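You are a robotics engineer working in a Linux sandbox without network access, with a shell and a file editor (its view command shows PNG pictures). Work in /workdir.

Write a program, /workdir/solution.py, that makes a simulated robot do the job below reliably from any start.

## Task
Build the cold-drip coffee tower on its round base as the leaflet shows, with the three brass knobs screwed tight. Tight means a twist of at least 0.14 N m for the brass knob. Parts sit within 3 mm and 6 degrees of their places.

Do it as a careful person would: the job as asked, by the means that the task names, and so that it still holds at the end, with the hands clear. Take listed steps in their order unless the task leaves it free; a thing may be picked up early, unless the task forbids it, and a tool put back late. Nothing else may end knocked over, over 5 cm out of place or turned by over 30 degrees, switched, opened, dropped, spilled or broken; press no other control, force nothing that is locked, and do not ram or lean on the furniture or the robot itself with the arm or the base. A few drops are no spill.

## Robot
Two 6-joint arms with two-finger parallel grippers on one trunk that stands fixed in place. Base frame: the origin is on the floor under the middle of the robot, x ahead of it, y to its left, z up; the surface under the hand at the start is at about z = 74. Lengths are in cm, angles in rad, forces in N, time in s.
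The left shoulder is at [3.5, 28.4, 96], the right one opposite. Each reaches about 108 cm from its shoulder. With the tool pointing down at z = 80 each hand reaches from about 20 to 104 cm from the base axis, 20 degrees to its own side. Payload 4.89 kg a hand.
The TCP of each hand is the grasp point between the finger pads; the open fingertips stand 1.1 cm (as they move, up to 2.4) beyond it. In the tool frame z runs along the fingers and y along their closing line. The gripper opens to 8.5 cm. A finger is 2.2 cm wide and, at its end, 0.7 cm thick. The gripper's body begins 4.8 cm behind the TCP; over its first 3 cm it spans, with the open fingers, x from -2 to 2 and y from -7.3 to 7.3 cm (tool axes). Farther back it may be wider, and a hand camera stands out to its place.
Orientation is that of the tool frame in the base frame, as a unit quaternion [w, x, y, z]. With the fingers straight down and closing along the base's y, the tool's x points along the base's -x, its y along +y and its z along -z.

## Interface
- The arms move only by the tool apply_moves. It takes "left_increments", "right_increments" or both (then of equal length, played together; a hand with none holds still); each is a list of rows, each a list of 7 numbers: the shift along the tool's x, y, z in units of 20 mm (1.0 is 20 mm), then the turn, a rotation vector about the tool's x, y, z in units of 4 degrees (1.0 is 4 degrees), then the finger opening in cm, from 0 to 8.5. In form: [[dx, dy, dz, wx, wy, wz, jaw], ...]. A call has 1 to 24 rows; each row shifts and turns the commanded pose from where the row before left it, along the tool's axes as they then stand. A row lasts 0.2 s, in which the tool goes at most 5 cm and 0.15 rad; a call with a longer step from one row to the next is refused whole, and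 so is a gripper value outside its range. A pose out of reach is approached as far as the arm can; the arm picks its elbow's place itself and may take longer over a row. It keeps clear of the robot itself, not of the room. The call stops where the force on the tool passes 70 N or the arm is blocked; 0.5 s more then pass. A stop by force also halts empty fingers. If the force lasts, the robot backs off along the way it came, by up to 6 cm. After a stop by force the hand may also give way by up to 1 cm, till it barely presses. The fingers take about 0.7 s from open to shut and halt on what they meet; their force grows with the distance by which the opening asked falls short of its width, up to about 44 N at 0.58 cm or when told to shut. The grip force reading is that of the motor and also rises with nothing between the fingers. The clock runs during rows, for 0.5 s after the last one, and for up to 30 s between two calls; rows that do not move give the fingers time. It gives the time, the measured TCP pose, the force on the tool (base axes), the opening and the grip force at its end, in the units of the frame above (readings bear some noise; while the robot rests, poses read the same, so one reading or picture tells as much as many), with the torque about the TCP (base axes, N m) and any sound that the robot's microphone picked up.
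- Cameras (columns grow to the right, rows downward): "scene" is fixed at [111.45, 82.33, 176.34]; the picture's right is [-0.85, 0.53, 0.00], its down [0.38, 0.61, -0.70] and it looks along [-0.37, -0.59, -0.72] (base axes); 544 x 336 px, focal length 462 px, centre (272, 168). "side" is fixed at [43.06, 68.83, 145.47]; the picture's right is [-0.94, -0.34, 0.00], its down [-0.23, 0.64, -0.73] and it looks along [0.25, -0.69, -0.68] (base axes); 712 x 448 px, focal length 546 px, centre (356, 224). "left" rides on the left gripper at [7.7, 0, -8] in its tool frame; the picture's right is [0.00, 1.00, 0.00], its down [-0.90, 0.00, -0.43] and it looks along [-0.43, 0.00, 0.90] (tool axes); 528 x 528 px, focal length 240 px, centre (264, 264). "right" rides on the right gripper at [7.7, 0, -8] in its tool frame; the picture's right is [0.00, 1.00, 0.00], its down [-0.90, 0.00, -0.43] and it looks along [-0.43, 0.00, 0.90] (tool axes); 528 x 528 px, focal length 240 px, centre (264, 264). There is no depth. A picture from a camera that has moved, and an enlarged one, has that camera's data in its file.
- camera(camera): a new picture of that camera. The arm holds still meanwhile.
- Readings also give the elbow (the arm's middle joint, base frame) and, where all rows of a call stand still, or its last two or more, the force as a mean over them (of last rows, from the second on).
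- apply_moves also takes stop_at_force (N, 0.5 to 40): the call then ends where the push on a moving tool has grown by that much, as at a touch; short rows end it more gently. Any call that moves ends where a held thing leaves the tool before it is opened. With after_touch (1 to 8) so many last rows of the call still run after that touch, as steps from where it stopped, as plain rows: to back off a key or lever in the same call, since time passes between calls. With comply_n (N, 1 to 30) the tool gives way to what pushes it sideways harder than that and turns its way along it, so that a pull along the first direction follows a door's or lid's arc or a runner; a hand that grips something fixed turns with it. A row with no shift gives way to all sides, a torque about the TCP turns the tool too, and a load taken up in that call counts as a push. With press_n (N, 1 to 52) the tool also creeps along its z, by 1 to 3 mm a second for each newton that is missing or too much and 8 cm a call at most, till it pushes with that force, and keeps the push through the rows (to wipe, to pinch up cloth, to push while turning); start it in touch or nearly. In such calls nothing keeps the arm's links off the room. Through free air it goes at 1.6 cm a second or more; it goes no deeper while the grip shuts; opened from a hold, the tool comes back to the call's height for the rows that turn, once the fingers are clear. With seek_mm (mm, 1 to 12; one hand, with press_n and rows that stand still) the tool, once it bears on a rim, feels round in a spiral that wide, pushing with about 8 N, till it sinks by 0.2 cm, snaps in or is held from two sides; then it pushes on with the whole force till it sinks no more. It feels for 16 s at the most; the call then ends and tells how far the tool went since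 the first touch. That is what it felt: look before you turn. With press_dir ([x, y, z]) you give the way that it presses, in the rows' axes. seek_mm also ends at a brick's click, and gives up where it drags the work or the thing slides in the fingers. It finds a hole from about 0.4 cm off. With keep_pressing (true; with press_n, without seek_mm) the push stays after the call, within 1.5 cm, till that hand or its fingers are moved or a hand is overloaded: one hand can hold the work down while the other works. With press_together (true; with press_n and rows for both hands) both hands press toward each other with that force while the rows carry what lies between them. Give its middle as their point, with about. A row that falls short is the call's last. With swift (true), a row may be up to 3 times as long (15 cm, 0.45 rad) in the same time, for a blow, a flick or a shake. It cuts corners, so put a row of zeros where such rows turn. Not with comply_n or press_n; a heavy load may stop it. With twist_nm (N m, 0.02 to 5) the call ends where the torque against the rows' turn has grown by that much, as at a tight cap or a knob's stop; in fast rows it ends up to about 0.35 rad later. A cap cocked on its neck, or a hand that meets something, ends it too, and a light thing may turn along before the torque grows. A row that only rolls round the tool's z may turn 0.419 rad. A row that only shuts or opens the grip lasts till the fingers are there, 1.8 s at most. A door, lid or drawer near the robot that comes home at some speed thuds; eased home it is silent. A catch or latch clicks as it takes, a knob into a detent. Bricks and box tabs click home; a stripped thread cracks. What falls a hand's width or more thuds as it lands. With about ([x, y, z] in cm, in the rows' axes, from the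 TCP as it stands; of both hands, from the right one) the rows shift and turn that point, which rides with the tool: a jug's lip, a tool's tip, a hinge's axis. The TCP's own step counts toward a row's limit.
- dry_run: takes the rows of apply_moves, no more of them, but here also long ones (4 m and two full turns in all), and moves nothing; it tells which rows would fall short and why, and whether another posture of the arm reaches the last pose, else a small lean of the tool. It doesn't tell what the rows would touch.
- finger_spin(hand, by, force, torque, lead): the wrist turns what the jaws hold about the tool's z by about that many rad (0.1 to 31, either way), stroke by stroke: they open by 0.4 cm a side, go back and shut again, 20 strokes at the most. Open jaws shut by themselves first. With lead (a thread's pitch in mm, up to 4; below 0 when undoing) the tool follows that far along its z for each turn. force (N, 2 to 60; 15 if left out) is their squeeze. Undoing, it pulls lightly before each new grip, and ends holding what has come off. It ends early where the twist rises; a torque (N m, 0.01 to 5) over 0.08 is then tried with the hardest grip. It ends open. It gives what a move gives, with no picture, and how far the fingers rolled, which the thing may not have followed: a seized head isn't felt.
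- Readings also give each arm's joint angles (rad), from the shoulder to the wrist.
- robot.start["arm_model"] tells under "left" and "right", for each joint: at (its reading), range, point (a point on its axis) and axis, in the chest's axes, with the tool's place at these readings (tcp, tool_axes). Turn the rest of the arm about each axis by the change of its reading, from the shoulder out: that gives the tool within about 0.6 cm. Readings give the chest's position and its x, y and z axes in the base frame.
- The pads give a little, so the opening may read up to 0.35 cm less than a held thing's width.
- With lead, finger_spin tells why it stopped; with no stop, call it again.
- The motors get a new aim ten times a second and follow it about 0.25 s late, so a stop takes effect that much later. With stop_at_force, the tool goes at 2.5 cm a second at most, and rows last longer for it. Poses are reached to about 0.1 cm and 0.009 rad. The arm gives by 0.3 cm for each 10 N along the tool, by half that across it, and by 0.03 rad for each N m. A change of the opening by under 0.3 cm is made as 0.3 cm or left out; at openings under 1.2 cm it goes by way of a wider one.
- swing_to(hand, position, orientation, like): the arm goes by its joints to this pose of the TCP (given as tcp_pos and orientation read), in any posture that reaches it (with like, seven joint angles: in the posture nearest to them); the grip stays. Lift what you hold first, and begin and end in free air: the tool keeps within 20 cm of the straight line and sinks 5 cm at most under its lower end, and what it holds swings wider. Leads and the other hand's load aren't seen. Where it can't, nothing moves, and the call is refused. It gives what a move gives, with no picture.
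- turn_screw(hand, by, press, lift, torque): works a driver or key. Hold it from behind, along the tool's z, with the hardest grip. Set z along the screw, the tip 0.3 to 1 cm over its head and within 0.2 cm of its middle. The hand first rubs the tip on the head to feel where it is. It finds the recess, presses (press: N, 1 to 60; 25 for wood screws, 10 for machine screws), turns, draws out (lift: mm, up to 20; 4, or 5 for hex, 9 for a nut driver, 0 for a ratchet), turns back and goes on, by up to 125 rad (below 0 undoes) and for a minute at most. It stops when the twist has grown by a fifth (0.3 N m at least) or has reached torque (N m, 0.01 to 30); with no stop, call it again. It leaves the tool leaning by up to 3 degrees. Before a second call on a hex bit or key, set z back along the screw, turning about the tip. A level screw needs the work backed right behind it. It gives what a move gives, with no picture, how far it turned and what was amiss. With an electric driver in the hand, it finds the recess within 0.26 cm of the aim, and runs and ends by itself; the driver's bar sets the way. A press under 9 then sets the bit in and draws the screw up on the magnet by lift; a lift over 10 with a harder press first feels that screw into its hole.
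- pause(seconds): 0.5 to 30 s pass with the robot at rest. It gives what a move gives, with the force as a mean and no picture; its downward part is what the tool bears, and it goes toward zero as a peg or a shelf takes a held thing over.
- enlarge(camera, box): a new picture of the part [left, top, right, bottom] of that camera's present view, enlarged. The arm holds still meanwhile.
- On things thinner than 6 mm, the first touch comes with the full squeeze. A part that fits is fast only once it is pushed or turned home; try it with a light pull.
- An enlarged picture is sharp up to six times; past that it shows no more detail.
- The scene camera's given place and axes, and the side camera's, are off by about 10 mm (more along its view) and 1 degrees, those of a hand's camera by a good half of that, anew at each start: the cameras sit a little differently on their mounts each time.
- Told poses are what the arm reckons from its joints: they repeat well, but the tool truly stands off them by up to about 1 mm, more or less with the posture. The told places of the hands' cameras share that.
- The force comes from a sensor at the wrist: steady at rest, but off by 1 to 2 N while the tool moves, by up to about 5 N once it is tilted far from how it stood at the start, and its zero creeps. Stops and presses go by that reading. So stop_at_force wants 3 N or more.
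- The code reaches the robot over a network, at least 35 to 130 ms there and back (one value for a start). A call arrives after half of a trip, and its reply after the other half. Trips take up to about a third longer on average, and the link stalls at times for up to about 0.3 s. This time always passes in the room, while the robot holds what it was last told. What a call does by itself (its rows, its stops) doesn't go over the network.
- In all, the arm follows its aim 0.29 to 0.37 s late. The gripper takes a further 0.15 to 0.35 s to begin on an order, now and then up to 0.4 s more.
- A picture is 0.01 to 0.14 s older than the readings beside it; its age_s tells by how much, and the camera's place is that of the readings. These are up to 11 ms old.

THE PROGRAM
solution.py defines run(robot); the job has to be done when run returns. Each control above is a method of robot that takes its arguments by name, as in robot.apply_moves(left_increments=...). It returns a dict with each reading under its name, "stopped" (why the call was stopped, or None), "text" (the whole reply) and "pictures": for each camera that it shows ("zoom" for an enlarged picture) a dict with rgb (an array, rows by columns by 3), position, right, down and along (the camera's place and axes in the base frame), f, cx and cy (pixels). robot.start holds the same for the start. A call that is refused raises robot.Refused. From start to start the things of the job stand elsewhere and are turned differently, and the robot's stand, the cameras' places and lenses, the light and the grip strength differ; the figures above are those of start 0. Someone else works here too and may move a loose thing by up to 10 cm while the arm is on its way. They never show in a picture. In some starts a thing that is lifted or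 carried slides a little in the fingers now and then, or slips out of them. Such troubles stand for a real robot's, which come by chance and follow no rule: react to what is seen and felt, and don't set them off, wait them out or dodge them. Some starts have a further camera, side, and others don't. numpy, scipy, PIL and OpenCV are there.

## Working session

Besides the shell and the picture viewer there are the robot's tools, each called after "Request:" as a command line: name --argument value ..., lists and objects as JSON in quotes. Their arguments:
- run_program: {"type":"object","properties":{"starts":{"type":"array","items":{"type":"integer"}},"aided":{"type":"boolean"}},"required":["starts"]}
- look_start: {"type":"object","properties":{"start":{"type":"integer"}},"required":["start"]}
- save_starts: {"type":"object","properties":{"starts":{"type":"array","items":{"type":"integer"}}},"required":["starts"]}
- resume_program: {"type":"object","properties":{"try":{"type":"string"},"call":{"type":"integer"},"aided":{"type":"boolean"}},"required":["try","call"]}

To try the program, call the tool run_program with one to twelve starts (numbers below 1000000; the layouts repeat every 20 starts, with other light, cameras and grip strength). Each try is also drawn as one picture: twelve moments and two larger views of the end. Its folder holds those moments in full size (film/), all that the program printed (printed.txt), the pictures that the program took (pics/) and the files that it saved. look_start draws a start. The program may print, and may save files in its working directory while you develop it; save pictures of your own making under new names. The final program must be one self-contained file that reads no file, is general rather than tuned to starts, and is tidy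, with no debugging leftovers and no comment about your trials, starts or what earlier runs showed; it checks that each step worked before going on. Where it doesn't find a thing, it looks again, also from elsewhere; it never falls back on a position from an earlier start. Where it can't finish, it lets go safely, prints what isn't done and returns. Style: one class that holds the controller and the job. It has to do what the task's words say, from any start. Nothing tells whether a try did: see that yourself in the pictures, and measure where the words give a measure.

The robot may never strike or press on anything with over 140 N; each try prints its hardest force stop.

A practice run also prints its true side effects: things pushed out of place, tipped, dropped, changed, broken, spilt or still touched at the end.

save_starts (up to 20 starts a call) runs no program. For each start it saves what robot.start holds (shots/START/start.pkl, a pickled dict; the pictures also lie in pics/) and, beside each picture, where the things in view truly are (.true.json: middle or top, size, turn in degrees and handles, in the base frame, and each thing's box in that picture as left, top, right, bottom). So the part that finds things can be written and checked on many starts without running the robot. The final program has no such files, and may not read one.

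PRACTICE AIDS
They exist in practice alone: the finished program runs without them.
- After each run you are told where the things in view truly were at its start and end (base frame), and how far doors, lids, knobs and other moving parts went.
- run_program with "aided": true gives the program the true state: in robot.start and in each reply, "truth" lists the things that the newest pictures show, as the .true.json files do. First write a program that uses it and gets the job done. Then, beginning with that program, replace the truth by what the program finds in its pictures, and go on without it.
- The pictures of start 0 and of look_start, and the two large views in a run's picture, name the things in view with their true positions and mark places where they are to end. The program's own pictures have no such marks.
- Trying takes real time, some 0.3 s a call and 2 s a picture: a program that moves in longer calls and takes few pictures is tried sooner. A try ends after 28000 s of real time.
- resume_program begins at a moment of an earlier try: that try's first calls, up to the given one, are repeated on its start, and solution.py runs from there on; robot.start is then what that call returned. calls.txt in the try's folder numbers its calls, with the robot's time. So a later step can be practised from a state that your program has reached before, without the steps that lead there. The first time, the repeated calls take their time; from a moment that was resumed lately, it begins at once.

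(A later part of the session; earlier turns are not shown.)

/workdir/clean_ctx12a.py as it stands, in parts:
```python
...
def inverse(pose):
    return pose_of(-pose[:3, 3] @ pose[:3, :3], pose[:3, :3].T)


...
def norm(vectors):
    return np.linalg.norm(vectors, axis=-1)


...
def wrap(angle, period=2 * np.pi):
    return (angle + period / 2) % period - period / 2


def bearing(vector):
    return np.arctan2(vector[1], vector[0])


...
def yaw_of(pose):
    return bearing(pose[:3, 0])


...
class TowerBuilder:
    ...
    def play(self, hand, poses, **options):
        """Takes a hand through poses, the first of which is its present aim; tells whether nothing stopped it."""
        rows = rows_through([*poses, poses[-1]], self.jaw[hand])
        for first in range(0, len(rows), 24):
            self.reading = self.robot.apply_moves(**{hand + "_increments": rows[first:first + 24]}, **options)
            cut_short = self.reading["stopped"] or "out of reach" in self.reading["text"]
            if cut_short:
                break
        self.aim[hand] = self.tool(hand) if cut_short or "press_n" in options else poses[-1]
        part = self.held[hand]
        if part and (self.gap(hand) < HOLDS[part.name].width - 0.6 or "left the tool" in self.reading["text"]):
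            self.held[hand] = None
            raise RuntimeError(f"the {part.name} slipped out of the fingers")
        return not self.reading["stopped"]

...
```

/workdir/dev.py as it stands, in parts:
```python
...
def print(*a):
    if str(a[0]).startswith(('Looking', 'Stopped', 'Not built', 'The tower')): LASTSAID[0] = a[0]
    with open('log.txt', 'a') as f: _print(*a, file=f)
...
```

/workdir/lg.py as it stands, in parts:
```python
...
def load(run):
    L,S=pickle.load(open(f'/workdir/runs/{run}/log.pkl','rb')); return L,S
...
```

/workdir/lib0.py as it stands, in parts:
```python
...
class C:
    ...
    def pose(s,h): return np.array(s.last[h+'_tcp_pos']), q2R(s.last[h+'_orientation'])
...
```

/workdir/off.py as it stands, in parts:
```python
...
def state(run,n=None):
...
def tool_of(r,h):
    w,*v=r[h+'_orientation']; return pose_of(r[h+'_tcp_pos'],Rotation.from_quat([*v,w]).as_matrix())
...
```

Request:
run_program --starts '[445,430,400,401,402,403,404,408,411,417,418,419]'

```text
start 445: the program ran to its end; ended at 1693 s after 984 calls; force stops 0; side effects: none; picture: runs/035_start445/film.png
truly, at the start (base frame, cm): tower base middle [58.2, -3.7, 75.2], turned -104.0 degrees; long post middle [53.7, 28.7, 83.2], turned -88.0 degrees; long post middle [53.9, 22.7, 83.2], turned -88.0 degrees; long post middle [54.2, 16.7, 83.2], turned -88.0 degrees; short post middle [47.7, 28.5, 82.4], turned -88.0 degrees; short post middle [47.9, 22.5, 82.4], turned -88.0 degrees; short post middle [48.2, 16.5, 82.4], turned -88.0 degrees; middle shelf middle [75.7, 20.6, 76.2], turned 118.0 degrees; top shelf middle [77.5, -26.4, 75.9], turned -97.0 degrees; cork coaster middle [81.5, -5.5, 74.6], turned 53.0 degrees; drip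 carafe middle [64.5, -41.8, 77.6], turned -119.0 degrees; funnel lid middle [49.1, -18.9, 74.9], turned -109.0 degrees; brew cylinder middle [55.1, -27.8, 78.3], turned 6.0 degrees; coffee basket middle [45.7, -36.2, 77.3], turned -106.0 degrees; shower disk middle [59.8, -56.9, 74.8], turned 96.0 degrees; water flask middle [54.4, -45.0, 79.0], turned -128.0 degrees
truly, at the end (base frame, cm): tower base middle [58.2, -3.7, 75.2], turned -104.0 degrees; long post middle [64.3, -5.2, 82.6], turned -104.0 degrees; long post middle [53.9, -8.2, 82.6], turned -44.0 degrees; long post middle [56.5, 2.3, 82.6], turned -74.0 degrees; short post middle [62.5, 0.8, 95.7], turned -48.0 degrees; short post middle [60.0, -9.7, 95.7], turned -78.0 degrees; short post middle [52.2, -2.3, 95.7], turned -18.0 degrees; middle shelf middle [58.2, -3.7, 89.6], turned 136.0 degrees; top shelf middle [58.2, -3.7, 100.5], turned -44.0 degrees; cork coaster middle [58.3, -3.8, 76.6], turned 37.0 degrees; drip carafe middle [58.2, -3.7, 80.8], turned -82.0 degrees; funnel lid middle [58.2, -3.7, 84.7], turned -83.0 degrees; brew cylinder middle [58.3, -3.7, 91.0], turned 12.0 degrees; coffee basket middle [58.2, -3.7, 93.1], turned -79.0 degrees; shower disk middle [58.2, -3.6, 96.6], turned 142.0 degrees; water flask middle [58.2, -3.8, 104.0], turned -100.0 degrees

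start 430: the program ran to its end; ended at 5504 s after 3642 calls; force stops 0; side effects: dt knob1 on the floor; picture: runs/035_start430/film.png
truly, at the start (base frame, cm): tower base middle [61.1, -7.7, 75.2], turned -80.0 degrees; long post middle [56.2, 23.8, 83.2], turned -99.0 degrees; long post middle [55.3, 17.9, 83.2], turned -99.0 degrees; long post middle [54.4, 11.9, 83.2], turned -99.0 degrees; short post middle [50.3, 24.7, 82.4], turned -99.0 degrees; short post middle [49.4, 18.8, 82.4], turned -99.0 degrees; short post middle [48.5, 12.8, 82.4], turned -99.0 degrees; middle shelf middle [74.7, 13.6, 75.9], turned -168.0 degrees; top shelf middle [80.3, -27.1, 76.3], turned -72.0 degrees; cork coaster middle [82.7, -7.4, 74.6], turned -153.0 degrees; drip carafe middle [57.6, -25.4, 77.6], turned -81.0 degrees; funnel lid middle [48.9, -24.0, 74.9], turned 99.0 degrees; brew cylinder middle [66.7, -33.7, 78.3], turned -82.0 degrees; coffee basket middle [74.6, -44.0, 77.3], turned 110.0 degrees; shower disk middle [49.9, -43.5, 74.8], turned -155.0 degrees; water flask middle [61.6, -62.9, 79.0], turned 36.0 degrees
truly, at the end (base frame, cm): tower base middle [61.1, -7.7, 75.2], turned -80.0 degrees; long post middle [58.6, -14.5, 82.7], turned -110.0 degrees; long post middle [57.1, -2.8, 82.7], turned -50.0 degrees; long post middle [67.2, -6.5, 82.7], turned 10.0 degrees; short post middle [65.3, -12.1, 95.9], turned -140.0 degrees; short post middle [55.1, -8.4, 95.9], turned 6.0 degrees; short post middle [63.3, -1.5, 95.7], turned 67.0 degrees; middle shelf middle [61.2, -7.4, 89.7], turned 160.0 degrees; top shelf middle [61.2, -7.3, 100.6], turned -20.0 degrees; cork coaster middle [61.1, -7.7, 76.6], turned -163.0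 degrees; drip carafe middle [61.1, -7.6, 80.8], turned -71.0 degrees; funnel lid middle [61.1, -7.6, 84.7], turned 90.0 degrees; brew cylinder middle [61.2, -7.4, 91.1], turned -52.0 degrees; coffee basket middle [61.1, -7.4, 93.2], turned 140.0 degrees; shower disk middle [61.2, -7.4, 96.7], turned -126.0 degrees; water flask middle [61.6, -62.9, 79.0], turned 36.0 degrees
ended: last

start 400: the program ran to its end; ended at 2540 s after 1654 calls; force stops 0; side effects: dt knob1 on the floor; picture: runs/035_start400/film.png
truly, at the start (base frame, cm): tower base middle [72.4, -3.4, 75.2], turned -90.0 degrees; long post middle [65.2, 27.7, 83.2], turned -112.0 degrees; long post middle [62.9, 22.1, 83.2], turned -112.0 degrees; long post middle [60.7, 16.5, 83.2], turned -112.0 degrees; short post middle [59.6, 29.9, 82.4], turned -112.0 degrees; short post middle [57.3, 24.4, 82.4], turned -112.0 degrees; short post middle [55.1, 18.8, 82.4], turned -112.0 degrees; middle shelf middle [87.1, 33.2, 75.7], turned 97.0 degrees; top shelf middle [84.6, -24.0, 75.9], turned -5.0 degrees; cork coaster middle [86.2, 7.4, 74.6], turned 102.0 degrees; drip carafe middle [64.7, -21.1, 77.6], turned 172.0 degrees; funnel lid middle [56.3, -18.1, 74.9], turned 104.0 degrees; brew cylinder middle [63.7, -29.2, 78.3], turned 171.0 degrees; coffee basket middle [65.5, -48.7, 77.3], turned 64.0 degrees; shower disk middle [56.4, -45.4, 74.8], turned 114.0 degrees; water flask middle [88.2, -38.7, 79.0], turned 33.0 degrees
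truly, at the end (base frame, cm): tower base middle [72.4, -3.4, 75.2], turned -90.0 degrees; long post middle [78.6, -3.4, 82.6], turned 179.0 degrees; long post middle [69.3, -8.8, 82.7], turned 150.0 degrees; long post middle [69.3, 2.0, 82.7], turned -150.0 degrees; short post middle [75.5, 2.0, 95.8], turned 146.0 degrees; short post middle [66.2, -3.4, 95.8], turned 176.0 degrees; short post middle [75.5, -8.8, 95.7], turned -150.0 degrees; middle shelf middle [72.4, -3.4, 89.6], turned 90.0 degrees; top shelf middle [72.4, -3.4, 100.5], turned -30.0 degrees; cork coaster middle [72.4, -3.4, 76.6], turned 107.0 degrees; drip carafe middle [72.4, -3.4, 80.8], turned -109.0 degrees; funnel lid middle [72.5, -3.3, 84.7], turned 104.0 degrees; brew cylinder middle [72.4, -3.4, 91.0], turned -170.0 degrees; coffee basket middle [72.5, -3.4, 93.2], turned 71.0 degrees; shower disk middle [72.5, -3.3, 96.6], turned 142.0 degrees; water flask middle [88.2, -38.7, 79.0], turned 33.0 degrees

start 401: the program ran to its end; ended at 2060 s after 1180 calls; force stops 0; side effects: none; picture: runs/035_start401/film.png
truly, at the start (base frame, cm): tower base middle [66.4, -1.9, 75.2], turned -103.0 degrees; long post middle [63.7, 31.9, 83.2], turned -102.0 degrees; long post middle [62.4, 26.1, 83.2], turned -102.0 degrees; long post middle [61.2, 20.2, 83.2], turned -102.0 degrees; short post middle [57.8, 33.2, 82.4], turned -102.0 degrees; short post middle [56.6, 27.3, 82.4], turned -102.0 degrees; short post middle [55.3, 21.5, 82.4], turned -102.0 degrees; middle shelf middle [76.2, 26.2, 76.3], turned -105.0 degrees; top shelf middle [75.2, -30.1, 76.0], turned -104.0 degrees; cork coaster middle [83.5, 6.0, 74.6], turned -46.0 degrees; drip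 carafe middle [51.9, -2.8, 77.6], turned -94.0 degrees; funnel lid middle [45.3, -11.2, 74.9], turned 49.0 degrees; brew cylinder middle [52.3, -24.9, 78.3], turned 99.0 degrees; coffee basket middle [43.0, -23.5, 77.3], turned -117.0 degrees; shower disk middle [62.3, -40.9, 74.8], turned 44.0 degrees; water flask middle [47.6, -33.0, 79.0], turned 163.0 degrees
truly, at the end (base frame, cm): tower base middle [66.4, -1.9, 75.2], turned -103.0 degrees; long post middle [72.4, -3.3, 82.6], turned -104.0 degrees; long post middle [64.6, 4.1, 82.6], turned -162.0 degrees; long post middle [62.1, -6.4, 82.6], turned -134.0 degrees; short post middle [60.4, -0.4, 95.7], turned 163.0 degrees; short post middle [70.7, 2.6, 95.7], turned -138.0 degrees; short post middle [68.1, -7.8, 95.7], turned -78.0 degrees; middle shelf middle [66.4, -1.9, 89.6], turned -104.0 degrees; top shelf middle [66.4, -1.9, 100.5], turned -44.0 degrees; cork coaster middle [66.5, -2.0, 76.6], turned -34.0 degrees; drip carafe middle [66.6, -2.0, 80.8], turned -85.0 degrees; funnel lid middle [66.6, -2.0, 84.7], turned 76.0 degrees; brew cylinder middle [66.4, -1.9, 91.0], turned 105.0 degrees; coffee basket middle [66.3, -1.9, 93.1], turned -91.0 degrees; shower disk middle [66.3, -1.9, 96.6], turned 70.0 degrees; water flask middle [66.3, -1.8, 104.0], turned -173.0 degrees

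start 402: the program ran to its end; ended at 1808 s after 1280 calls; force stops 0; side effects: none; picture: runs/035_start402/film.png
truly, at the start (base frame, cm): tower base middle [67.5, 10.7, 75.2], turned -81.0 degrees; long post middle [59.3, 38.9, 83.2], turned -78.0 degrees; long post middle [60.5, 33.1, 83.2], turned -78.0 degrees; long post middle [61.8, 27.2, 83.2], turned -78.0 degrees; short post middle [53.4, 37.7, 82.4], turned -78.0 degrees; short post middle [54.7, 31.8, 82.4], turned -78.0 degrees; short post middle [55.9, 25.9, 82.4], turned -78.0 degrees; middle shelf middle [77.5, 42.8, 75.8], turned -86.0 degrees; top shelf middle [90.6, -18.6, 76.1], turned -53.0 degrees; cork coaster middle [85.3, -0.9, 74.6], turned 132.0 degrees; drip carafe middle [54.3, 0.7, 77.6], turned 6.0 degrees; funnel lid middle [54.9, -7.7, 74.9], turned -138.0 degrees; brew cylinder middle [70.9, -6.7, 78.3], turned 9.0 degrees; coffee basket middle [58.3, -36.4, 77.3], turned -127.0 degrees; shower disk middle [62.1, -15.7, 74.8], turned 26.0 degrees; water flask middle [67.8, -34.3, 79.0], turned -39.0 degrees
truly, at the end (base frame, cm): tower base middle [67.5, 10.7, 75.2], turned -81.0 degrees; long post middle [65.3, 4.9, 82.7], turned -111.0 degrees; long post middle [63.6, 15.5, 82.7], turned -51.0 degrees; long post middle [73.6, 11.7, 82.6], turned 8.0 degrees; short post middle [71.4, 5.9, 95.8], turned -52.0 degrees; short post middle [61.4, 9.8, 95.8], turned 9.0 degrees; short post middle [69.7, 16.5, 95.7], turned -25.0 degrees; middle shelf middle [67.5, 10.7, 89.6], turned -81.0 degrees; top shelf middle [67.5, 10.7, 100.5], turned -22.0 degrees; cork coaster middle [67.5, 10.7, 76.6], turned 142.0 degrees; drip carafe middle [67.6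, 10.8, 80.8], turned 15.0 degrees; funnel lid middle [67.6, 10.8, 84.7], turned -129.0 degrees; brew cylinder middle [67.5, 10.7, 91.0], turned 17.0 degrees; coffee basket middle [67.6, 10.7, 93.2], turned -99.0 degrees; shower disk middle [67.6, 10.8, 96.6], turned 175.0 degrees; water flask middle [67.8, -34.3, 79.0], turned -39.0 degrees

start 403: the program ran to its end; ended at 1814 s after 1087 calls; force stops 0; side effects: none; picture: runs/035_start403/film.png
truly, at the start (base frame, cm): tower base middle [72.3, -2.2, 75.2], turned -75.0 degrees; long post middle [61.4, 26.9, 83.2], turned -80.0 degrees; long post middle [62.4, 21.0, 83.2], turned -80.0 degrees; long post middle [63.5, 15.1, 83.2], turned -80.0 degrees; short post middle [55.5, 25.9, 82.4], turned -80.0 degrees; short post middle [56.5, 20.0, 82.4], turned -80.0 degrees; short post middle [57.6, 14.1, 82.4], turned -80.0 degrees; middle shelf middle [79.5, 31.2, 75.9], turned -180.0 degrees; top shelf middle [86.1, -22.7, 76.3], turned 115.0 degrees; cork coaster middle [91.6, 7.6, 74.6], turned -132.0 degrees; drip carafe middle [70.4, -20.1, 77.6], turned -67.0 degrees; funnel lid middle [71.5, -36.1, 74.9], turned -136.0 degrees; brew cylinder middle [61.8, -23.8, 78.3], turned -128.0 degrees; coffee basket middle [61.3, -37.8, 77.3], turned -162.0 degrees; shower disk middle [80.9, -50.7, 74.8], turned -22.0 degrees; water flask middle [89.1, -41.0, 79.0], turned 49.0 degrees
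truly, at the end (base frame, cm): tower base middle [72.3, -2.2, 75.2], turned -75.0 degrees; long post middle [70.7, -8.2, 82.6], turned -105.0 degrees; long post middle [67.9, 2.2, 82.6], turned -45.0 degrees; long post middle [78.3, -0.6, 82.6], turned 16.0 degrees; short post middle [76.7, -6.6, 95.7], turned -139.0 degrees; short post middle [66.3, -3.8, 95.7], turned 11.0 degrees; short post middle [73.9, 3.8, 95.7], turned -19.0 degrees; middle shelf middle [72.3, -2.2, 89.6], turned 165.0 degrees; top shelf middle [72.3, -2.2, 100.5], turned 105.0 degrees; cork coaster middle [72.3, -2.2, 76.6], turned -137.0 degrees; drip carafe middle [72.3, -2.2, 80.8], turned -68.0 degrees; funnel lid middle [72.3, -2.2, 84.7], turned -121.0 degrees; brew cylinder middle [72.3, -2.3, 91.0], turned -133.0 degrees; coffee basket middle [72.3, -2.2, 93.1], turned -147.0 degrees; shower disk middle [72.3, -2.2, 96.6], turned -7.0 degrees; water flask middle [72.3, -2.2, 104.0], turned 61.0 degrees

start 404: the program ran to its end; ended at 1671 s after 979 calls; force stops 0; side effects: none; picture: runs/035_start404/film.png
truly, at the start (base frame, cm): tower base middle [71.9, 17.1, 75.2], turned -76.0 degrees; long post middle [56.8, 45.6, 83.2], turned -76.0 degrees; long post middle [58.2, 39.7, 83.2], turned -76.0 degrees; long post middle [59.7, 33.9, 83.2], turned -76.0 degrees; short post middle [51.0, 44.1, 82.4], turned -76.0 degrees; short post middle [52.4, 38.3, 82.4], turned -76.0 degrees; short post middle [53.8, 32.5, 82.4], turned -76.0 degrees; middle shelf middle [75.0, 51.0, 75.8], turned -14.0 degrees; top shelf middle [88.5, -5.9, 76.3], turned -99.0 degrees; cork coaster middle [69.4, 32.3, 74.6], turned -79.0 degrees; drip carafe middle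 [62.3, -3.3, 77.6], turned -90.0 degrees; funnel lid middle [59.2, 7.0, 74.9], turned -97.0 degrees; brew cylinder middle [82.0, -34.6, 78.3], turned -115.0 degrees; coffee basket middle [60.1, -11.9, 77.3], turned -76.0 degrees; shower disk middle [80.5, -25.5, 74.8], turned -62.0 degrees; water flask middle [66.6, -18.1, 79.0], turned 173.0 degrees
truly, at the end (base frame, cm): tower base middle [71.9, 17.1, 75.2], turned -76.0 degrees; long post middle [70.2, 11.1, 82.7], turned -106.0 degrees; long post middle [67.5, 21.5, 82.7], turned -46.0 degrees; long post middle [77.9, 18.6, 82.7], turned 16.0 degrees; short post middle [51.0, 44.1, 82.4], turned -76.0 degrees; short post middle [52.4, 38.3, 82.4], turned -76.0 degrees; short post middle [53.8, 32.5, 82.4], turned -76.0 degrees; middle shelf middle [71.9, 17.1, 89.6], turned -15.0 degrees; top shelf middle [93.7, -27.0, 74.7], turned -130.0 degrees; cork coaster middle [71.8, 17.1, 76.6], turned -152.0 degrees; drip carafe middle [71.9, 17.1, 80.8], turned -76.0 degrees; funnel lid middle [71.9, 17.1, 84.7], turned -83.0 degrees; brew cylinder middle [82.0, -34.6, 78.3], turned -115.0 degrees; coffee basket middle [60.1, -11.9, 77.3], turned -76.0 degrees; shower disk middle [80.5, -25.5, 74.8], turned -62.0 degrees; water flask middle [66.6, -18.1, 79.0], turned 173.0 degrees

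start 408: the program ran to its end; ended at 3277 s after 1682 calls; force stops 0; side effects: none; picture: runs/035_start408/film.png
truly, at the start (base frame, cm): tower base middle [76.6, -5.2, 75.2], turned -94.0 degrees; long post middle [70.9, 31.8, 83.2], turned -72.0 degrees; long post middle [72.7, 26.1, 83.2], turned -72.0 degrees; long post middle [74.6, 20.4, 83.2], turned -72.0 degrees; short post middle [65.2, 29.9, 82.4], turned -72.0 degrees; short post middle [67.0, 24.2, 82.4], turned -72.0 degrees; short post middle [68.9, 18.5, 82.4], turned -72.0 degrees; middle shelf middle [90.8, 15.7, 76.1], turned 48.0 degrees; top shelf middle [78.5, -34.2, 76.1], turned -63.0 degrees; cork coaster middle [88.3, 10.3, 74.6], turned -175.0 degrees; drip carafe middle [63.2, -18.6, 77.6], turned -102.0 degrees; funnel lid middle [51.9, -37.4, 74.9], turned 133.0 degrees; brew cylinder middle [61.8, -26.6, 78.3], turned -14.0 degrees; coffee basket middle [53.6, -17.2, 77.3], turned -165.0 degrees; shower disk middle [59.5, -51.4, 74.8], turned 139.0 degrees; water flask middle [60.7, -37.6, 79.0], turned 179.0 degrees
truly, at the end (base frame, cm): tower base middle [76.6, -5.2, 75.2], turned -94.0 degrees; long post middle [82.8, -5.6, 82.6], turned -93.0 degrees; long post middle [73.1, -10.3, 82.6], turned -35.0 degrees; long post middle [73.8, 0.4, 82.7], turned -64.0 degrees; short post middle [80.0, 0.0, 95.8], turned -124.0 degrees; short post middle [119.1, -48.0, 75.0], turned -26.0 degrees; short post middle [70.4, -4.8, 95.8], turned -4.0 degrees; middle shelf middle [76.6, -5.2, 89.6], turned 26.0 degrees; top shelf middle [91.0, -24.1, 74.7], turned 130.0 degrees; cork coaster middle [76.6, -5.2, 76.6], turned -178.0 degrees; drip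 carafe middle [76.7, -5.0, 80.8], turned -126.0 degrees; funnel lid middle [76.7, -5.0, 84.7], turned 109.0 degrees; brew cylinder middle [76.6, -5.1, 91.0], turned -23.0 degrees; coffee basket middle [76.7, -5.1, 93.1], turned -169.0 degrees; shower disk middle [76.7, -5.1, 96.6], turned 155.0 degrees; water flask middle [60.7, -37.6, 79.0], turned 179.0 degrees

start 411: the program ran to its end; ended at 1986 s after 1075 calls; force stops 0; side effects: none; picture: runs/035_start411/film.png
truly, at the start (base frame, cm): tower base middle [68.8, -0.2, 75.2], turned 94.0 degrees; long post middle [54.0, 27.5, 83.2], turned -83.0 degrees; long post middle [54.6, 21.6, 83.2], turned -83.0 degrees; long post middle [55.3, 15.6, 83.2], turned -83.0 degrees; short post middle [48.0, 26.8, 82.4], turned -83.0 degrees; short post middle [48.7, 20.9, 82.4], turned -83.0 degrees; short post middle [49.4, 14.9, 82.4], turned -83.0 degrees; middle shelf middle [76.2, 30.5, 76.0], turned -90.0 degrees; top shelf middle [87.0, -27.9, 75.9], turned 163.0 degrees; cork coaster middle [85.9, 17.3, 74.6], turned 109.0 degrees; drip carafe middle [71.2, -14.0, 77.6], turned -175.0 degrees; funnel lid middle [51.0, -20.4, 74.9], turned 166.0 degrees; brew cylinder middle [72.7, -51.8, 78.3], turned -71.0 degrees; coffee basket middle [55.3, -10.3, 77.3], turned -43.0 degrees; shower disk middle [63.4, -45.3, 74.8], turned 51.0 degrees; water flask middle [61.7, -30.3, 79.0], turned 79.0 degrees
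truly, at the end (base frame, cm): tower base middle [68.8, -0.2, 75.2], turned 94.0 degrees; long post middle [72.3, -5.4, 82.6], turned -146.0 degrees; long post middle [62.6, -0.6, 82.6], turned 3.0 degrees; long post middle [71.6, 5.3, 82.6], turned -24.0 degrees; short post middle [75.0, 0.1, 95.7], turned 180.0 degrees; short post middle [66.1, -5.8, 95.7], turned -30.0 degrees; short post middle [65.4, 4.9, 95.7], turned -60.0 degrees; middle shelf middle [68.8, -0.3, 89.6], turned -86.0 degrees; top shelf middle [68.8, -0.3, 100.5], turned 154.0 degrees; cork coaster middle [68.8, -0.2, 76.6], turned 113.0 degrees; drip carafe middle [68.9, -0.2, 80.8], turned -171.0 degrees; funnel lid middle [68.9, -0.2, 84.7], turned 171.0 degrees; brew cylinder middle [68.8, -0.2, 91.0], turned -47.0 degrees; coffee basket middle [68.8, -0.2, 93.1], turned -18.0 degrees; water flask middle [68.8, -0.3, 104.0], turned 102.0 degrees; valve stem middle [69.0, -0.2, 105.9], turned -89.0 degrees

start 417: the program ran to its end; ended at 3394 s after 1998 calls; force stops 0; side effects: none; picture: runs/035_start417/film.png
truly, at the start (base frame, cm): tower base middle [68.0, -2.9, 75.2], turned -92.0 degrees; long post middle [58.6, 27.9, 83.2], turned -99.0 degrees; long post middle [57.6, 22.0, 83.2], turned -99.0 degrees; long post middle [56.7, 16.0, 83.2], turned -99.0 degrees; short post middle [52.6, 28.8, 82.4], turned -99.0 degrees; short post middle [51.7, 22.9, 82.4], turned -99.0 degrees; short post middle [50.8, 17.0, 82.4], turned -99.0 degrees; middle shelf middle [83.4, 26.1, 76.1], turned -95.0 degrees; top shelf middle [82.3, -22.7, 76.0], turned 178.0 degrees; cork coaster middle [88.9, 9.0, 74.6], turned -172.0 degrees; drip carafe middle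 [84.3, -1.2, 77.6], turned -58.0 degrees; funnel lid middle [62.1, -32.3, 74.9], turned 22.0 degrees; brew cylinder middle [62.2, -20.8, 78.3], turned 53.0 degrees; coffee basket middle [52.4, -36.1, 77.3], turned -7.0 degrees; shower disk middle [75.3, -38.0, 74.8], turned -164.0 degrees; water flask middle [53.8, -53.0, 79.0], turned 101.0 degrees
truly, at the end (base frame, cm): tower base middle [68.0, -2.9, 75.2], turned -92.0 degrees; long post middle [65.1, 2.6, 82.6], turned -153.0 degrees; long post middle [64.7, -8.2, 82.6], turned -123.0 degrees; long post middle [74.2, -3.2, 82.6], turned -3.0 degrees; short post middle [70.9, -8.5, 95.7], turned -153.0 degrees; short post middle [61.8, -2.7, 95.7], turned -97.0 degrees; short post middle [71.3, 2.3, 95.7], turned -36.0 degrees; middle shelf middle [68.0, -2.9, 89.6], turned -93.0 degrees; top shelf middle [68.0, -2.9, 100.5], turned -153.0 degrees; cork coaster middle [68.0, -2.9, 76.6], turned 166.0 degrees; drip carafe middle [68.0, -3.0, 80.8], turned -60.0 degrees; funnel lid middle [68.0, -3.0, 84.7], turned 41.0 degrees; brew cylinder middle [67.9, -3.0, 91.0], turned 48.0 degrees; coffee basket middle [67.9, -2.9, 93.1], turned 11.0 degrees; shower disk middle [67.9, -2.9, 96.6], turned -151.0 degrees; water flask middle [53.8, -53.0, 79.0], turned 101.0 degrees

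start 418: the program ran to its end; ended at 1894 s after 1026 calls; force stops 0; side effects: none; picture: runs/035_start418/film.png
truly, at the start (base frame, cm): tower base middle [73.3, -3.1, 75.2], turned -81.0 degrees; long post middle [59.1, 27.1, 83.2], turned -80.0 degrees; long post middle [60.1, 21.2, 83.2], turned -80.0 degrees; long post middle [61.2, 15.3, 83.2], turned -80.0 degrees; short post middle [53.1, 26.0, 82.4], turned -80.0 degrees; short post middle [54.2, 20.1, 82.4], turned -80.0 degrees; short post middle [55.3, 14.2, 82.4], turned -80.0 degrees; middle shelf middle [79.3, 23.3, 76.3], turned 8.0 degrees; top shelf middle [83.1, -23.5, 76.2], turned -175.0 degrees; cork coaster middle [87.5, 7.9, 74.6], turned -98.0 degrees; drip carafe middle [74.2, -39.9, 77.6], turned 0.0 degrees; funnel lid middle [58.0, -23.8, 74.9], turned 37.0 degrees; brew cylinder middle [66.7, -20.2, 78.3], turned -175.0 degrees; coffee basket middle [56.4, -10.1, 77.3], turned 170.0 degrees; shower disk middle [68.2, -32.1, 74.8], turned 5.0 degrees; water flask middle [63.3, -57.6, 79.0], turned 20.0 degrees
truly, at the end (base frame, cm): tower base middle [73.3, -3.1, 75.2], turned -81.0 degrees; long post middle [71.0, -8.9, 82.6], turned -112.0 degrees; long post middle [69.4, 1.7, 82.6], turned -52.0 degrees; long post middle [79.4, -2.1, 82.6], turned 10.0 degrees; short post middle [77.1, -7.9, 95.7], turned -145.0 degrees; short post middle [67.1, -4.0, 95.7], turned 5.0 degrees; short post middle [75.5, 2.7, 95.7], turned -25.0 degrees; middle shelf middle [73.3, -3.1, 89.6], turned -21.0 degrees; top shelf middle [73.3, -3.1, 100.5], turned -141.0 degrees; cork coaster middle [73.3, -3.2, 76.6], turned -109.0 degrees; drip carafe middle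 [73.3, -3.0, 80.8], turned 28.0 degrees; funnel lid middle [73.3, -3.0, 84.7], turned 46.0 degrees; brew cylinder middle [73.3, -3.0, 91.0], turned -166.0 degrees; coffee basket middle [73.4, -3.0, 93.1], turned -162.0 degrees; shower disk middle [73.3, -3.0, 96.6], turned 34.0 degrees; water flask middle [73.3, -3.1, 104.0], turned 69.0 degrees

start 419: the program ran to its end; ended at 1156 s after 816 calls; force stops 0; side effects: dt top is still touched; picture: runs/035_start419/film.png
truly, at the start (base frame, cm): tower base middle [67.1, 0.1, 75.2], turned -101.0 degrees; long post middle [64.3, 34.4, 83.2], turned -81.0 degrees; long post middle [65.2, 28.5, 83.2], turned -81.0 degrees; long post middle [66.1, 22.5, 83.2], turned -81.0 degrees; short post middle [58.3, 33.4, 82.4], turned -81.0 degrees; short post middle [59.3, 27.5, 82.4], turned -81.0 degrees; short post middle [60.2, 21.6, 82.4], turned -81.0 degrees; middle shelf middle [86.1, 25.7, 76.0], turned -174.0 degrees; top shelf middle [75.6, -25.2, 76.3], turned 37.0 degrees; cork coaster middle [85.2, -5.5, 74.6], turned 68.0 degrees; drip carafe middle [83.9, 5.6, 77.6], turned 76.0 degrees; funnel lid middle [59.2, -17.0, 74.9], turned -18.0 degrees; brew cylinder middle [49.4, -24.5, 78.3], turned 60.0 degrees; coffee basket middle [51.9, -12.9, 77.3], turned -8.0 degrees; shower disk middle [52.8, -47.1, 74.8], turned 145.0 degrees; water flask middle [48.6, -33.9, 79.0], turned 44.0 degrees
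truly, at the end (base frame, cm): tower base middle [67.1, 0.1, 75.2], turned -101.0 degrees; long post middle [73.2, -1.1, 82.6], turned -101.0 degrees; long post middle [63.0, -4.7, 82.6], turned -40.0 degrees; long post middle [65.0, 5.9, 82.6], turned -70.0 degrees; short post middle [71.2, 4.8, 95.8], turned -40.0 degrees; short post middle [69.2, -5.8, 95.8], turned -69.0 degrees; short post middle [61.0, 1.2, 95.7], turned -9.0 degrees; middle shelf middle [67.1, 0.1, 89.6], turned 140.0 degrees; top shelf middle [67.0, 0.3, 101.6], turned 81.0 degrees; cork coaster middle [67.1, 0.1, 76.6], turned 59.0 degrees; drip carafe middle [67.2, 0.0, 80.8], turned 65.0 degrees; funnel lid middle [67.2, 0.0, 84.7], turned 12.0 degrees; brew cylinder middle [67.1, 0.1, 91.0], turned 50.0 degrees; coffee basket middle [67.2, 0.0, 93.1], turned -4.0 degrees; shower disk middle [67.1, 0.1, 96.6], turned 174.0 degrees; water flask middle [48.6, -33.9, 79.0], turned 44.0 degrees
ended: too many catches
```

```bash
cd /workdir; for d in runs/035_*; do echo "-- $d $(grep -c CAUGHT $d/log.txt) $(grep -c seek_mm $d/log.txt) $(tail -1 $d/log.txt)"; grep "FORCED\|^Looking\|^Stopped\|tower is built\|^ended" $d/log.txt | uniq -c | cut -c5-110 | sed 's/Looking again: the/L:/;s/slipped out of the fingers/slip/' | head -14 | tr '\n' ';'; echo; done
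```

```text
-- runs/035_start400 0 0 calls 1654 real 4356 s cpu 446
  1 L: coaster is not where it was.;  1 FORCED DROP carafe row 6 of 14 [ 66. -13.  91.];  1 L: carafe slip.;  1 L: long post slip.;  1 L: basket slip.;  1 FORCED DROP knob row 11 of 35 [ 51. -14. 115.];  1 L: knob slip.;  1 L: knob was not found.;  1 Stopped: the knob is nowhere to be seen.;
-- runs/035_start401 2 0 calls 1180 real 3937 s cpu 230
  1 FORCED DROP coaster row 6 of 14 [70. -0. 83.];  1 L: coaster slip.;  1 L: carafe is not where it was.;  1 L: funnel would not go home.;  1 FORCED DROP knob row 10 of 30 [ 66. -20. 111.];  1 L: knob slip.;  1 The tower is built and its knobs are tight.;
-- runs/035_start402 2 0 calls 1280 real 3087 s cpu 200
  1 FORCED DROP shower disk row 10 of 18 [ 67.  -3. 105.];  1 L: shower disk slip.;  1 FORCED DROP knob row 12 of 31 [ 74.  27. 111.];  1 L: knob slip.;  9 L: fingers did not get hold of the knob.;  1 Stopped: the knob could not be built in.;
-- runs/035_start403 0 0 calls 1087 real 3758 s cpu 280
  1 FORCED DROP short post row 17 of 31 [ 68.   7. 111.];  2 L: short post slip.;  1 FORCED DROP knob row 17 of 25 [ 67.  -7. 108.];  1 L: knob slip.;  1 L: flask slip.;  1 The tower is built and its knobs are tight.;
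-- runs/035_start404 0 0 calls 979 real 2758 s cpu 534
  1 L: coaster slip.;  1 L: coaster is not where it was.;  1 FORCED DROP middle shelf row 12 of 20 [72. 22. 94.];  1 L: middle shelf slip.;  1 Stopped: the funnel is nowhere to be seen.;
-- runs/035_start408 0 0 calls 1682 real 6893 s cpu 2570
  1 L: top shelf slip.;  1 FORCED DROP top shelf row 12 of 20 [ 79. -11. 107.];  1 L: top shelf slip.;  1 Looking again: neither hand can take the short post to its place.;  1 Stopped: the short post is nowhere to be seen.;
-- runs/035_start411 2 0 calls 1075 real 4521 s cpu 621
  1 FORCED DROP short post row 14 of 26 [ 71.  11. 105.];  1 L: short post slip.;  1 FORCED DROP valve stem row 18 of 26 [ 69.  -0. 125.];  1 L: valve stem slip.;  1 The tower is built and its knobs are tight.;
-- runs/035_start417 0 0 calls 1998 real 5882 s cpu 951
  1 FORCED DROP long post row 14 of 23 [ 64.   7. 107.];  2 L: long post slip.;  1 L: short post slip.;  1 FORCED DROP knob row 24 of 32 [ 71.  -8. 111.];  1 L: knob slip.;  9 Looking again: neither hand can take the knob to its place.;  1 Stopped: the knob could not be built in.;
-- runs/035_start418 0 0 calls 1026 real 4475 s cpu 632
  1 FORCED DROP long post row 10 of 18 [69.  2. 92.];  1 L: long post slip.;  1 FORCED DROP valve stem row 21 of 29 [ 73.  -3. 125.];  1 L: valve stem slip.;  1 The tower is built and its knobs are tight.;
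-- runs/035_start419 20 1 calls 816 real 2749 s cpu 278
  1 FORCED DROP coaster row 8 of 16 [67. -0. 83.];  1 L: coaster slip.;  1 L: shower disk does not sit in its place.;  1 ended: too many catches;
-- runs/035_start430 17 0 calls 3642 real 8508 s cpu 1290
  1 FORCED DROP short post row 16 of 24 [ 63.   0. 105.];  1 L: short post slip.;  1 L: fingers did not get hold of the short post.;  1 FORCED DROP knob row 15 of 33 [ 39. -12. 120.];  1 L: knob slip.;  7 Looking again: neither hand can take the knob to its place.;  1 ended: last;
-- runs/035_start445 2 1 calls 984 real 3885 s cpu 304
  1 FORCED DROP carafe row 17 of 25 [58. -4. 92.];  1 L: carafe slip.;  1 FORCED DROP valve stem row 9 of 22 [ 57.  15. 123.];  1 L: valve stem slip.;  1 The tower is built and its knobs are tight.;
```

```bash
cd /workdir && f=runs/035_start419/log.txt; grep -n "== shower disk" -A 22 $f | grep -v "joint" | cut -c1-175 | head -30; grep "CHECK short\|inspect short" $f | cut -c1-100; grep -n "== top shelf" -B4 -A 32 $f | tail -37 | cut -c1-150
```

```text
210:== shower disk #452 t639 cpu110 right grade 16.5 pick [ 52.8 -47.2  77. ] lean [-0. -0.] yaw -0 goal [66.9  0.2 95.8] axis [0. 0. 1.] lean [0. 0.] yaw 29
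211-      fit shower disk [456] q0.95 d[-1.65  0.04 -0.02] r[ 0.  0. -0.]
212-      fit shower disk [459] q0.95 d[-0.14  0.06 -0.01] r[-0.  0. -0.]
213-      gap 4.91 F[-0.1, 0.3, 3.6]
216-         hand shower disk q0.84 mm[ 0.3 -0.9  0.9] r[ 0.  -0.1 -0. ]
219-         hand shower disk q0.87 mm[-0.2  0.2  0.3] r[ 0.  -0.3  0. ]
220-   #473 apply_ {'stop_at_force': 5.0} z99.46 F[0.1, 0.1, 1.1] gap4.91 stopped in row 14  
221-      over seat 0.60 CAUGHT shower disk
224-         hand shower disk q0.85 mm[ 0.4 -0.2 -0.3] r[ 0.  0. -0.]
225-   #481 apply_ {'stop_at_force': 5.0} z99.49 F[-0.1, -0.3, 0.9] gap4.91 stopped in row 13  
226-      over seat 0.68 CAUGHT shower disk
227-   #482 apply_ {'press_n': 10.0, 'seek_mm': 3.0} z98.78 F[-0.5, -0.2, 0.9] gap4.91 stopped in row 5 ( the right tool went since the first touch: [0.16, -0.41, -0.7] | stop
228-      release over seat -0.03
231-   CHECK shower disk q0.85 mm[ 1.04 -4.94 -1.11] lean 0.6 REJECTED
232-Looking again: the shower disk does not sit in its place.
--
241:== shower disk #501 t700 cpu115 left grade 15.7 pick [67.  -0.2 98.7] lean [ 0. -1.] yaw -31 goal [66.9  0.1 95.6] axis [0. 0. 1.] lean [0. 0.] yaw -31
242-      fit shower disk [504] q0.93 d[-0.19  3.64  1.16] r[-0.1  0.3 -0. ]
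243-      fit shower disk [507] q0.92 d[-0.04 -0.05  0.21] r[-0.1  0.3 -0. ]
244-      gap 5.00 F[-0.2, 0.3, -0.8]
247-         hand shower disk q0.86 mm[-1.3  1.   0.7] r[ 0.  -0.4 -0. ]
250-         hand shower disk q0.87 mm[ 0.1 -0.  -0.1] r[0.  0.2 0. ]
251-      over seat 0.15 
252-      release over seat 0.15
255-   CHECK shower disk q0.82 mm[0.01 0.51 0.83] lean 0.0 
256-== short post #528 t730 cpu117 left grade 16.8 pick [60.1 21.5 86.3] lean [0. 0.] yaw -81 goal [60.9  1.1 89.1] axis [-0.  0.  1.] lean [-0. -0.] yaw -10
257-      fit short post [531] q0.91 d[1.57 1.96 0.  ] r[-0.   0.   1.5]
258-      fit short post [534] q0.92 d[ 0.37 -0.55 -0.  ] r[-0.   0.  -0.7]
259-      gap 1.99 F[0.2, 0.0, -0.6]
262-         hand short post q0.72 mm[-0.1  0.3 -1.2] r[-0.  -0.1  0. ]
   CHECK short post q0.71 mm[0.22 0.37 0.14] lean 0.0 
   CHECK short post q0.67 mm[-0.34  0.09  0.29] lean 0.0 
   CHECK short post q0.61 mm[-0.1   1.53  0.25] lean 0.0 
   inspect short post q0.74 mm[-0.    0.87  0.31] lean 0.0 
   inspect short post q0.62 mm[-0.98  0.3   0.42] lean 0.0 
   inspect short post q0.66 mm[1.03 2.16 0.68] lean 0.0 
324-   inspect short post q0.66 mm[1.03 2.16 0.68] lean 0.0 
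325-      fit short post [626] q0.91 d[ 0.48 -1.05  0.  ] r[-0.   0.  -0.1]
326-      fit short post [626] q0.94 d[ 0.27 -1.76 -0.  ] r[ 0.  -0.   1.2]
327-      fit short post [626] q0.43 d[-1.53 -0.37 -0.  ] r[-0.  -0.  -0.2]
328:== top shelf #626 t853 cpu132 right grade 17.3 pick [ 76.6 -20.4  77.8] lean [-0.  1.] yaw -13 goal [66.9  0.1 99.7] axis [0. 0. 1.] lean [0. 0.] 
329-      fit top shelf [629] q0.94 d[ 0.  0. -0.] r[ 0. -0. -0.]
330-      fit top shelf [632] q0.95 d[-0.  0. -0.] r[ 0. -0. -0.]
331-      gap 5.84 F[-0.1, -0.2, 0.0]
332-      joint short post [640, 641] q0.90 d[ 0.  0. -0.] r[-0. -0. -0.] 0.59 0.30
333-      joint top shelf [640, 641] q0.89 d[ 0.01  0.   -0.49] r[ 0.2  0.  -0.1] 0.90 0.64 0.31
334-         hand top shelf q0.89 mm[ 1.  -1.5  0.4] r[0.8 0.2 0.6]
335-      joint short post [643, 644] q0.90 d[-0.  0. -0.] r[ 0. -0. -0.] 0.61 0.34
336-      joint top shelf [643, 644] q0.90 d[-0.12 -0.05  0.18] r[ 0.  -0.1 -0.1] 0.89 0.54 0.36
337-         hand top shelf q0.90 mm[ 0.1  0.  -0.2] r[-0.  -0.1  0.1]
338-      over seat 1.46 
339-      joint short post [649, 650] q0.85 d[-0.  0. -0.] r[-0. -0. -0.] 0.32 0.27
340-      joint top shelf [649, 650] q0.92 d[-0.02  0.   -0.47] r[ 0.2  0.  -0.1] 0.85 0.25 0.29
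341-         hand top shelf q0.92 mm[-0.1 -0.   0.1] r[-0.1  0.1  0. ]
342-      joint short post [651, 652] q0.88 d[-0.  0. -0.] r[-0. -0. -0.] 0.23 0.30
343-      joint top shelf [651, 652] q0.92 d[ 0.01 -0.02 -0.05] r[ 0. -0. -0.] 0.87 0.23 0.30
344-         hand top shelf q0.92 mm[-0. -0.  0.] r[ 0. -0.  0.]
345-      over seat 0.55 
346-      joint short post [656, 657] q0.90 d[-0.  0.  0.] r[-0. -0.  0.] 0.55 0.31
347-      joint top shelf [656, 657] q0.90 d[-0.03 -0.05 -0.29] r[ 0.3 -0.1 -0.1] 0.91 0.59 0.35
348-    SLID hand top shelf q0.90 mm[-0.2  0.3 -0.1] r[ 0.8 -4.6  0.2]
349-      joint short post [659, 660] q0.90 d[-0.  0. -0.] r[ 0. -0.  0.] 0.06 0.30
350-      joint top shelf [659, 660] q0.91 d[ 0.    0.02 -0.39] r[ 0.2 -0.   0. ] 0.90 0.11 0.29
351-         hand top shelf q0.91 mm[ 0.2 -0.1  0. ] r[ 0.2 -0.1  0.1]
352-      joint short post [662, 663] q0.93 d[-0.  0. -0.] r[-0. -0.  0.] 0.19 0.31
353-      joint top shelf [662, 663] q0.90 d[0.07 0.14 0.15] r[0.1 0.1 0.1] 0.92 0.22 0.30
354-         hand top shelf q0.90 mm[-0.   0.1 -0.3] r[-0.1  0.  -0.1]
355-   #668 apply_ {'stop_at_force': 5.0} z102.86 F[0.0, 0.1, -1.1] gap5.84 stopped in row 12  
356-      over seat 0.99 CAUGHT top shelf
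357-      joint short post [669, 670] q0.89 d[-0. -0. -0.] r[ 0. -0.  0.] 0.65 0.30
358-      joint top shelf [669, 670] q0.89 d[-0.08 -0.09 -0.21] r[ 0.2 -0.1  0.4] 0.87 0.58 0.32
359-         hand top shelf q0.89 mm[-0.9  0.  -0. ] r[ 0.2 -0.9  0.9]
360-      joint short post [672, 673] q0.89 d[-0.  0. -0.] r[ 0. -0.  0.] 0.15 0.28
```

```bash
cd /workdir && f=runs/035_start401/log.txt; grep -n "funnel would not go home" -B 36 $f | grep -v "joint" | head -28 | cut -c1-150; grep "seek_mm" -A 8 runs/035_start445/log.txt | cut -c1-170 | grep -v joint
```

```text
88-   CHECK carafe q0.79 mm[-0.42  0.31  0.68] lean 0.0 
89-== funnel #338 t541 cpu97 left grade 16.4 pick [ 45.4 -11.2  76.9] lean [0. 0.] yaw -40 goal [66.4 -1.9 83.8] axis [0. 0. 1.] lean [0. 0.] yaw -13
90-      fit funnel [341] q0.89 d[-1.16  0.89  0.01] r[-0. -0.  0.]
91-      fit funnel [344] q0.90 d[0.11 0.03 0.02] r[-0. -0.  0.]
92-      gap 5.60 F[0.1, 0.5, 1.2]
95-    SLID hand funnel q0.81 mm[ 0.   0.  -5.1] r[ 0.  -1.8  0. ]
98-         hand funnel q0.81 mm[ 0.3  0.1 -0.7] r[-0.   1.2 -0. ]
99-      over seat 0.31 
100-   #360 apply_ {'stop_at_force': 5.0} z86.52 F[0.3, 0.5, 1.8] gap5.60 stopped in row 4 ( 
101-      over seat 0.31 CAUGHT funnel
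102-   #361 apply_ {'press_n': 12.0} z86.50 F[-1.9, 1.4, 13.1] gap5.60  
103-   #362 apply_ {'press_n': 25.0} z86.48 F[-3.2, 1.9, 24.7] gap5.60  
106-         hand funnel q0.86 mm[ 0.3 -0.2 -0.4] r[-0.1  0.4 -0. ]
107-tower moved [0. 0. 0.]
110-         hand funnel q0.81 mm[-0.   0.1 -0.1] r[-0.   0.1  0. ]
113-         hand funnel q0.82 mm[0.1 0.2 0.1] r[-0. -0.  0.]
114-      over seat 0.33 
115-   #380 apply_ {'stop_at_force': 5.0} z86.52 F[0.5, 1.0, 1.6] gap5.60 stopped in row 3 ( 
116-      over seat 0.33 CAUGHT funnel
117-   #381 apply_ {'press_n': 12.0} z86.50 F[-1.5, 2.2, 11.6] gap5.60  
118-   #382 apply_ {'press_n': 25.0} z86.47 F[-2.6, 2.7, 25.5] gap5.60  
121-         hand funnel q0.85 mm[-0.2 -0.1 -0.1] r[-0.  -0.1 -0. ]
122:Looking again: the funnel would not go home.
123:STOCK at 384 Looking again: the funnel would not go home.
   #968 apply_ {'press_n': 10.0, 'seek_mm': 3.0} z111.08 F[1.3, 2.3, 7.9] gap5.60  the right tool went since the first touch: [-0.2, -0.48, -0.45]
      release over seat 0.10
   CHECK flask lid q0.67 mm[-0.61 -0.66 -0.3 ] lean 0.0 
   inspect flask q0.48 mm[-0.22  0.95  0.09] lean 0.0 
```

```bash
cd /workdir && cat > t133.py <<'EOF'
from off import *
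run='035_start419'; L,S=load(run); b,_=state(run,max(k for k in S if k<626))
ms=b.tower[7].pose; print('base',b.tower[0].pose[:3,3],'mid shelf',ms[:3,3])
for e in L:
    if e[0]=='fit' and e[2]=='short post' and 590<e[1][0]['n']<642:
        p=inverse(ms)@e[4][0]; r=norm(p[:2,3])
        if r<8: print([v['n'] for v in e[1]],'r %.2f ang %.1f z %.2f yaw %.1f q%.2f'%(r,np.degrees(bearing(p[:3,3])),p[2,3],np.degrees(wrap(yaw_of(p)-bearing(p[:3,3]),np.pi/2)),e[4][1]),e[4][0][:2,3])
sh=None
for e in L:
    if e[0]=='fit' and e[2]=='top shelf' and len(e[1])==2: sh=inverse(e[1][0]['tool'])@e[4][0]
    if e[0]=='call' and sh is not None and e[3].get('stop_at_force')==5.0:
        p=tool_of(e[4],'right')@sh; print(e[1],(p-ms)[:3,3].round(2),'yaw %.1f'%np.degrees(wrap(yaw_of(p)-yaw_of(ms),np.pi/3)),np.degrees(p[:2,2]).round(1),end=' | ')
EOF
python3 t133.py; python3 lg.py 035_start419 626 640 641 656 657 669
```

```text
base [66.9   0.08 73.85] mid shelf [66.94  0.2  88.98]
[596, 597] r 6.27 ang -59.6 z 3.53 yaw -0.4 q0.71 [71.01  4.98]
[599, 600] r 6.22 ang -59.6 z 2.02 yaw -0.5 q0.72 [70.97  4.94]
[606, 607] r 6.19 ang -58.6 z 0.33 yaw -1.9 q0.78 [70.87  4.99]
[618, 619] r 6.14 ang 63.0 z 0.15 yaw -3.0 q0.87 [60.86  1.04]
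[620, 621] r 6.31 ang -179.7 z 0.15 yaw -1.2 q0.82 [69.04 -5.74]
[622, 623] r 6.16 ang -59.1 z 0.17 yaw -2.2 q0.78 [70.9   4.93]
[626] r 6.08 ang 63.9 z 0.15 yaw -4.0 q0.91 [60.91  0.94]
[626] r 6.48 ang 180.0 z 0.15 yaw 0.3 q0.94 [69.07 -5.92]
[626] r 6.04 ang -58.2 z 0.17 yaw -3.3 q0.43 [70.74  4.89]
[640, 641] r 6.08 ang 63.9 z 0.15 yaw -4.0 q0.90 [60.91  0.94]
[640, 641] r 6.48 ang 180.0 z 0.15 yaw 0.3 q0.59 [69.07 -5.92]
[640, 641] r 6.04 ang -58.2 z 0.17 yaw -3.3 q0.30 [70.74  4.89]
[640, 641] r 6.08 ang 63.9 z 0.15 yaw -4.0 q0.90 [60.91  0.94]
[640, 641] r 6.48 ang 180.0 z 0.15 yaw 0.3 q0.64 [69.07 -5.92]
[640, 641] r 6.04 ang -58.2 z 0.17 yaw -3.3 q0.31 [70.74  4.89]
648 [-0.03 -0.22 12.21] yaw 1.8 [-0.3 -0. ] | 655 [ 0.   -0.25 11.31] yaw 1.8 [-0.7  0.1] | 668 [-0.06 -0.22 11.75] yaw 2.0 [-0.2 -0.2] | 681 [ 0.05 -0.12 11.89] yaw 1.9 [ 0.  -0.1] | 691 [-0.06 -0.15 11.89] yaw 1.9 [-0.1  0.2] | 701 [-0.05 -0.19 11.89] yaw 1.9 [ 0. -0.] | 711 [-0.01 -0.28 11.8 ] yaw 1.8 [-0.3  0. ] | 718 [ 0.08 -0.26 11.8 ] yaw 1.8 [0.3 0. ] | 728 [ 0.06 -0.19 11.84] yaw 1.8 [-0.1  0. ] | 736 [ 0.03 -0.23 11.84] yaw 2.3 [-0.1 -0.1] | 746 [-0.03 -0.24 11.85] yaw 1.2 [0.3 0.1] | 753 [-0.09 -0.03 11.86] yaw 1.8 [-0.1  0.1] | 760 [-0.19 -0.2  11.91] yaw 2.0 [0.1 0.1] | 770 [-0.15 -0.29 11.91] yaw 1.6 [-0.  -0.1] | 780 [-0.07 -0.39 11.85] yaw 1.6 [ 0.  -0.1] | 788 [ 0.   -0.38 11.86] yaw 2.3 [0.1 0.1] | 795 [ 0.11 -0.24 11.84] yaw 1.6 [-0.1 -0.1] | 804 [ 0.04 -0.13 11.61] yaw 2.1 [-0.3 -0.1] | 816 [-0.03 -0.09 11.9 ] yaw 1.6 [-0.3  0.1] | 
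```

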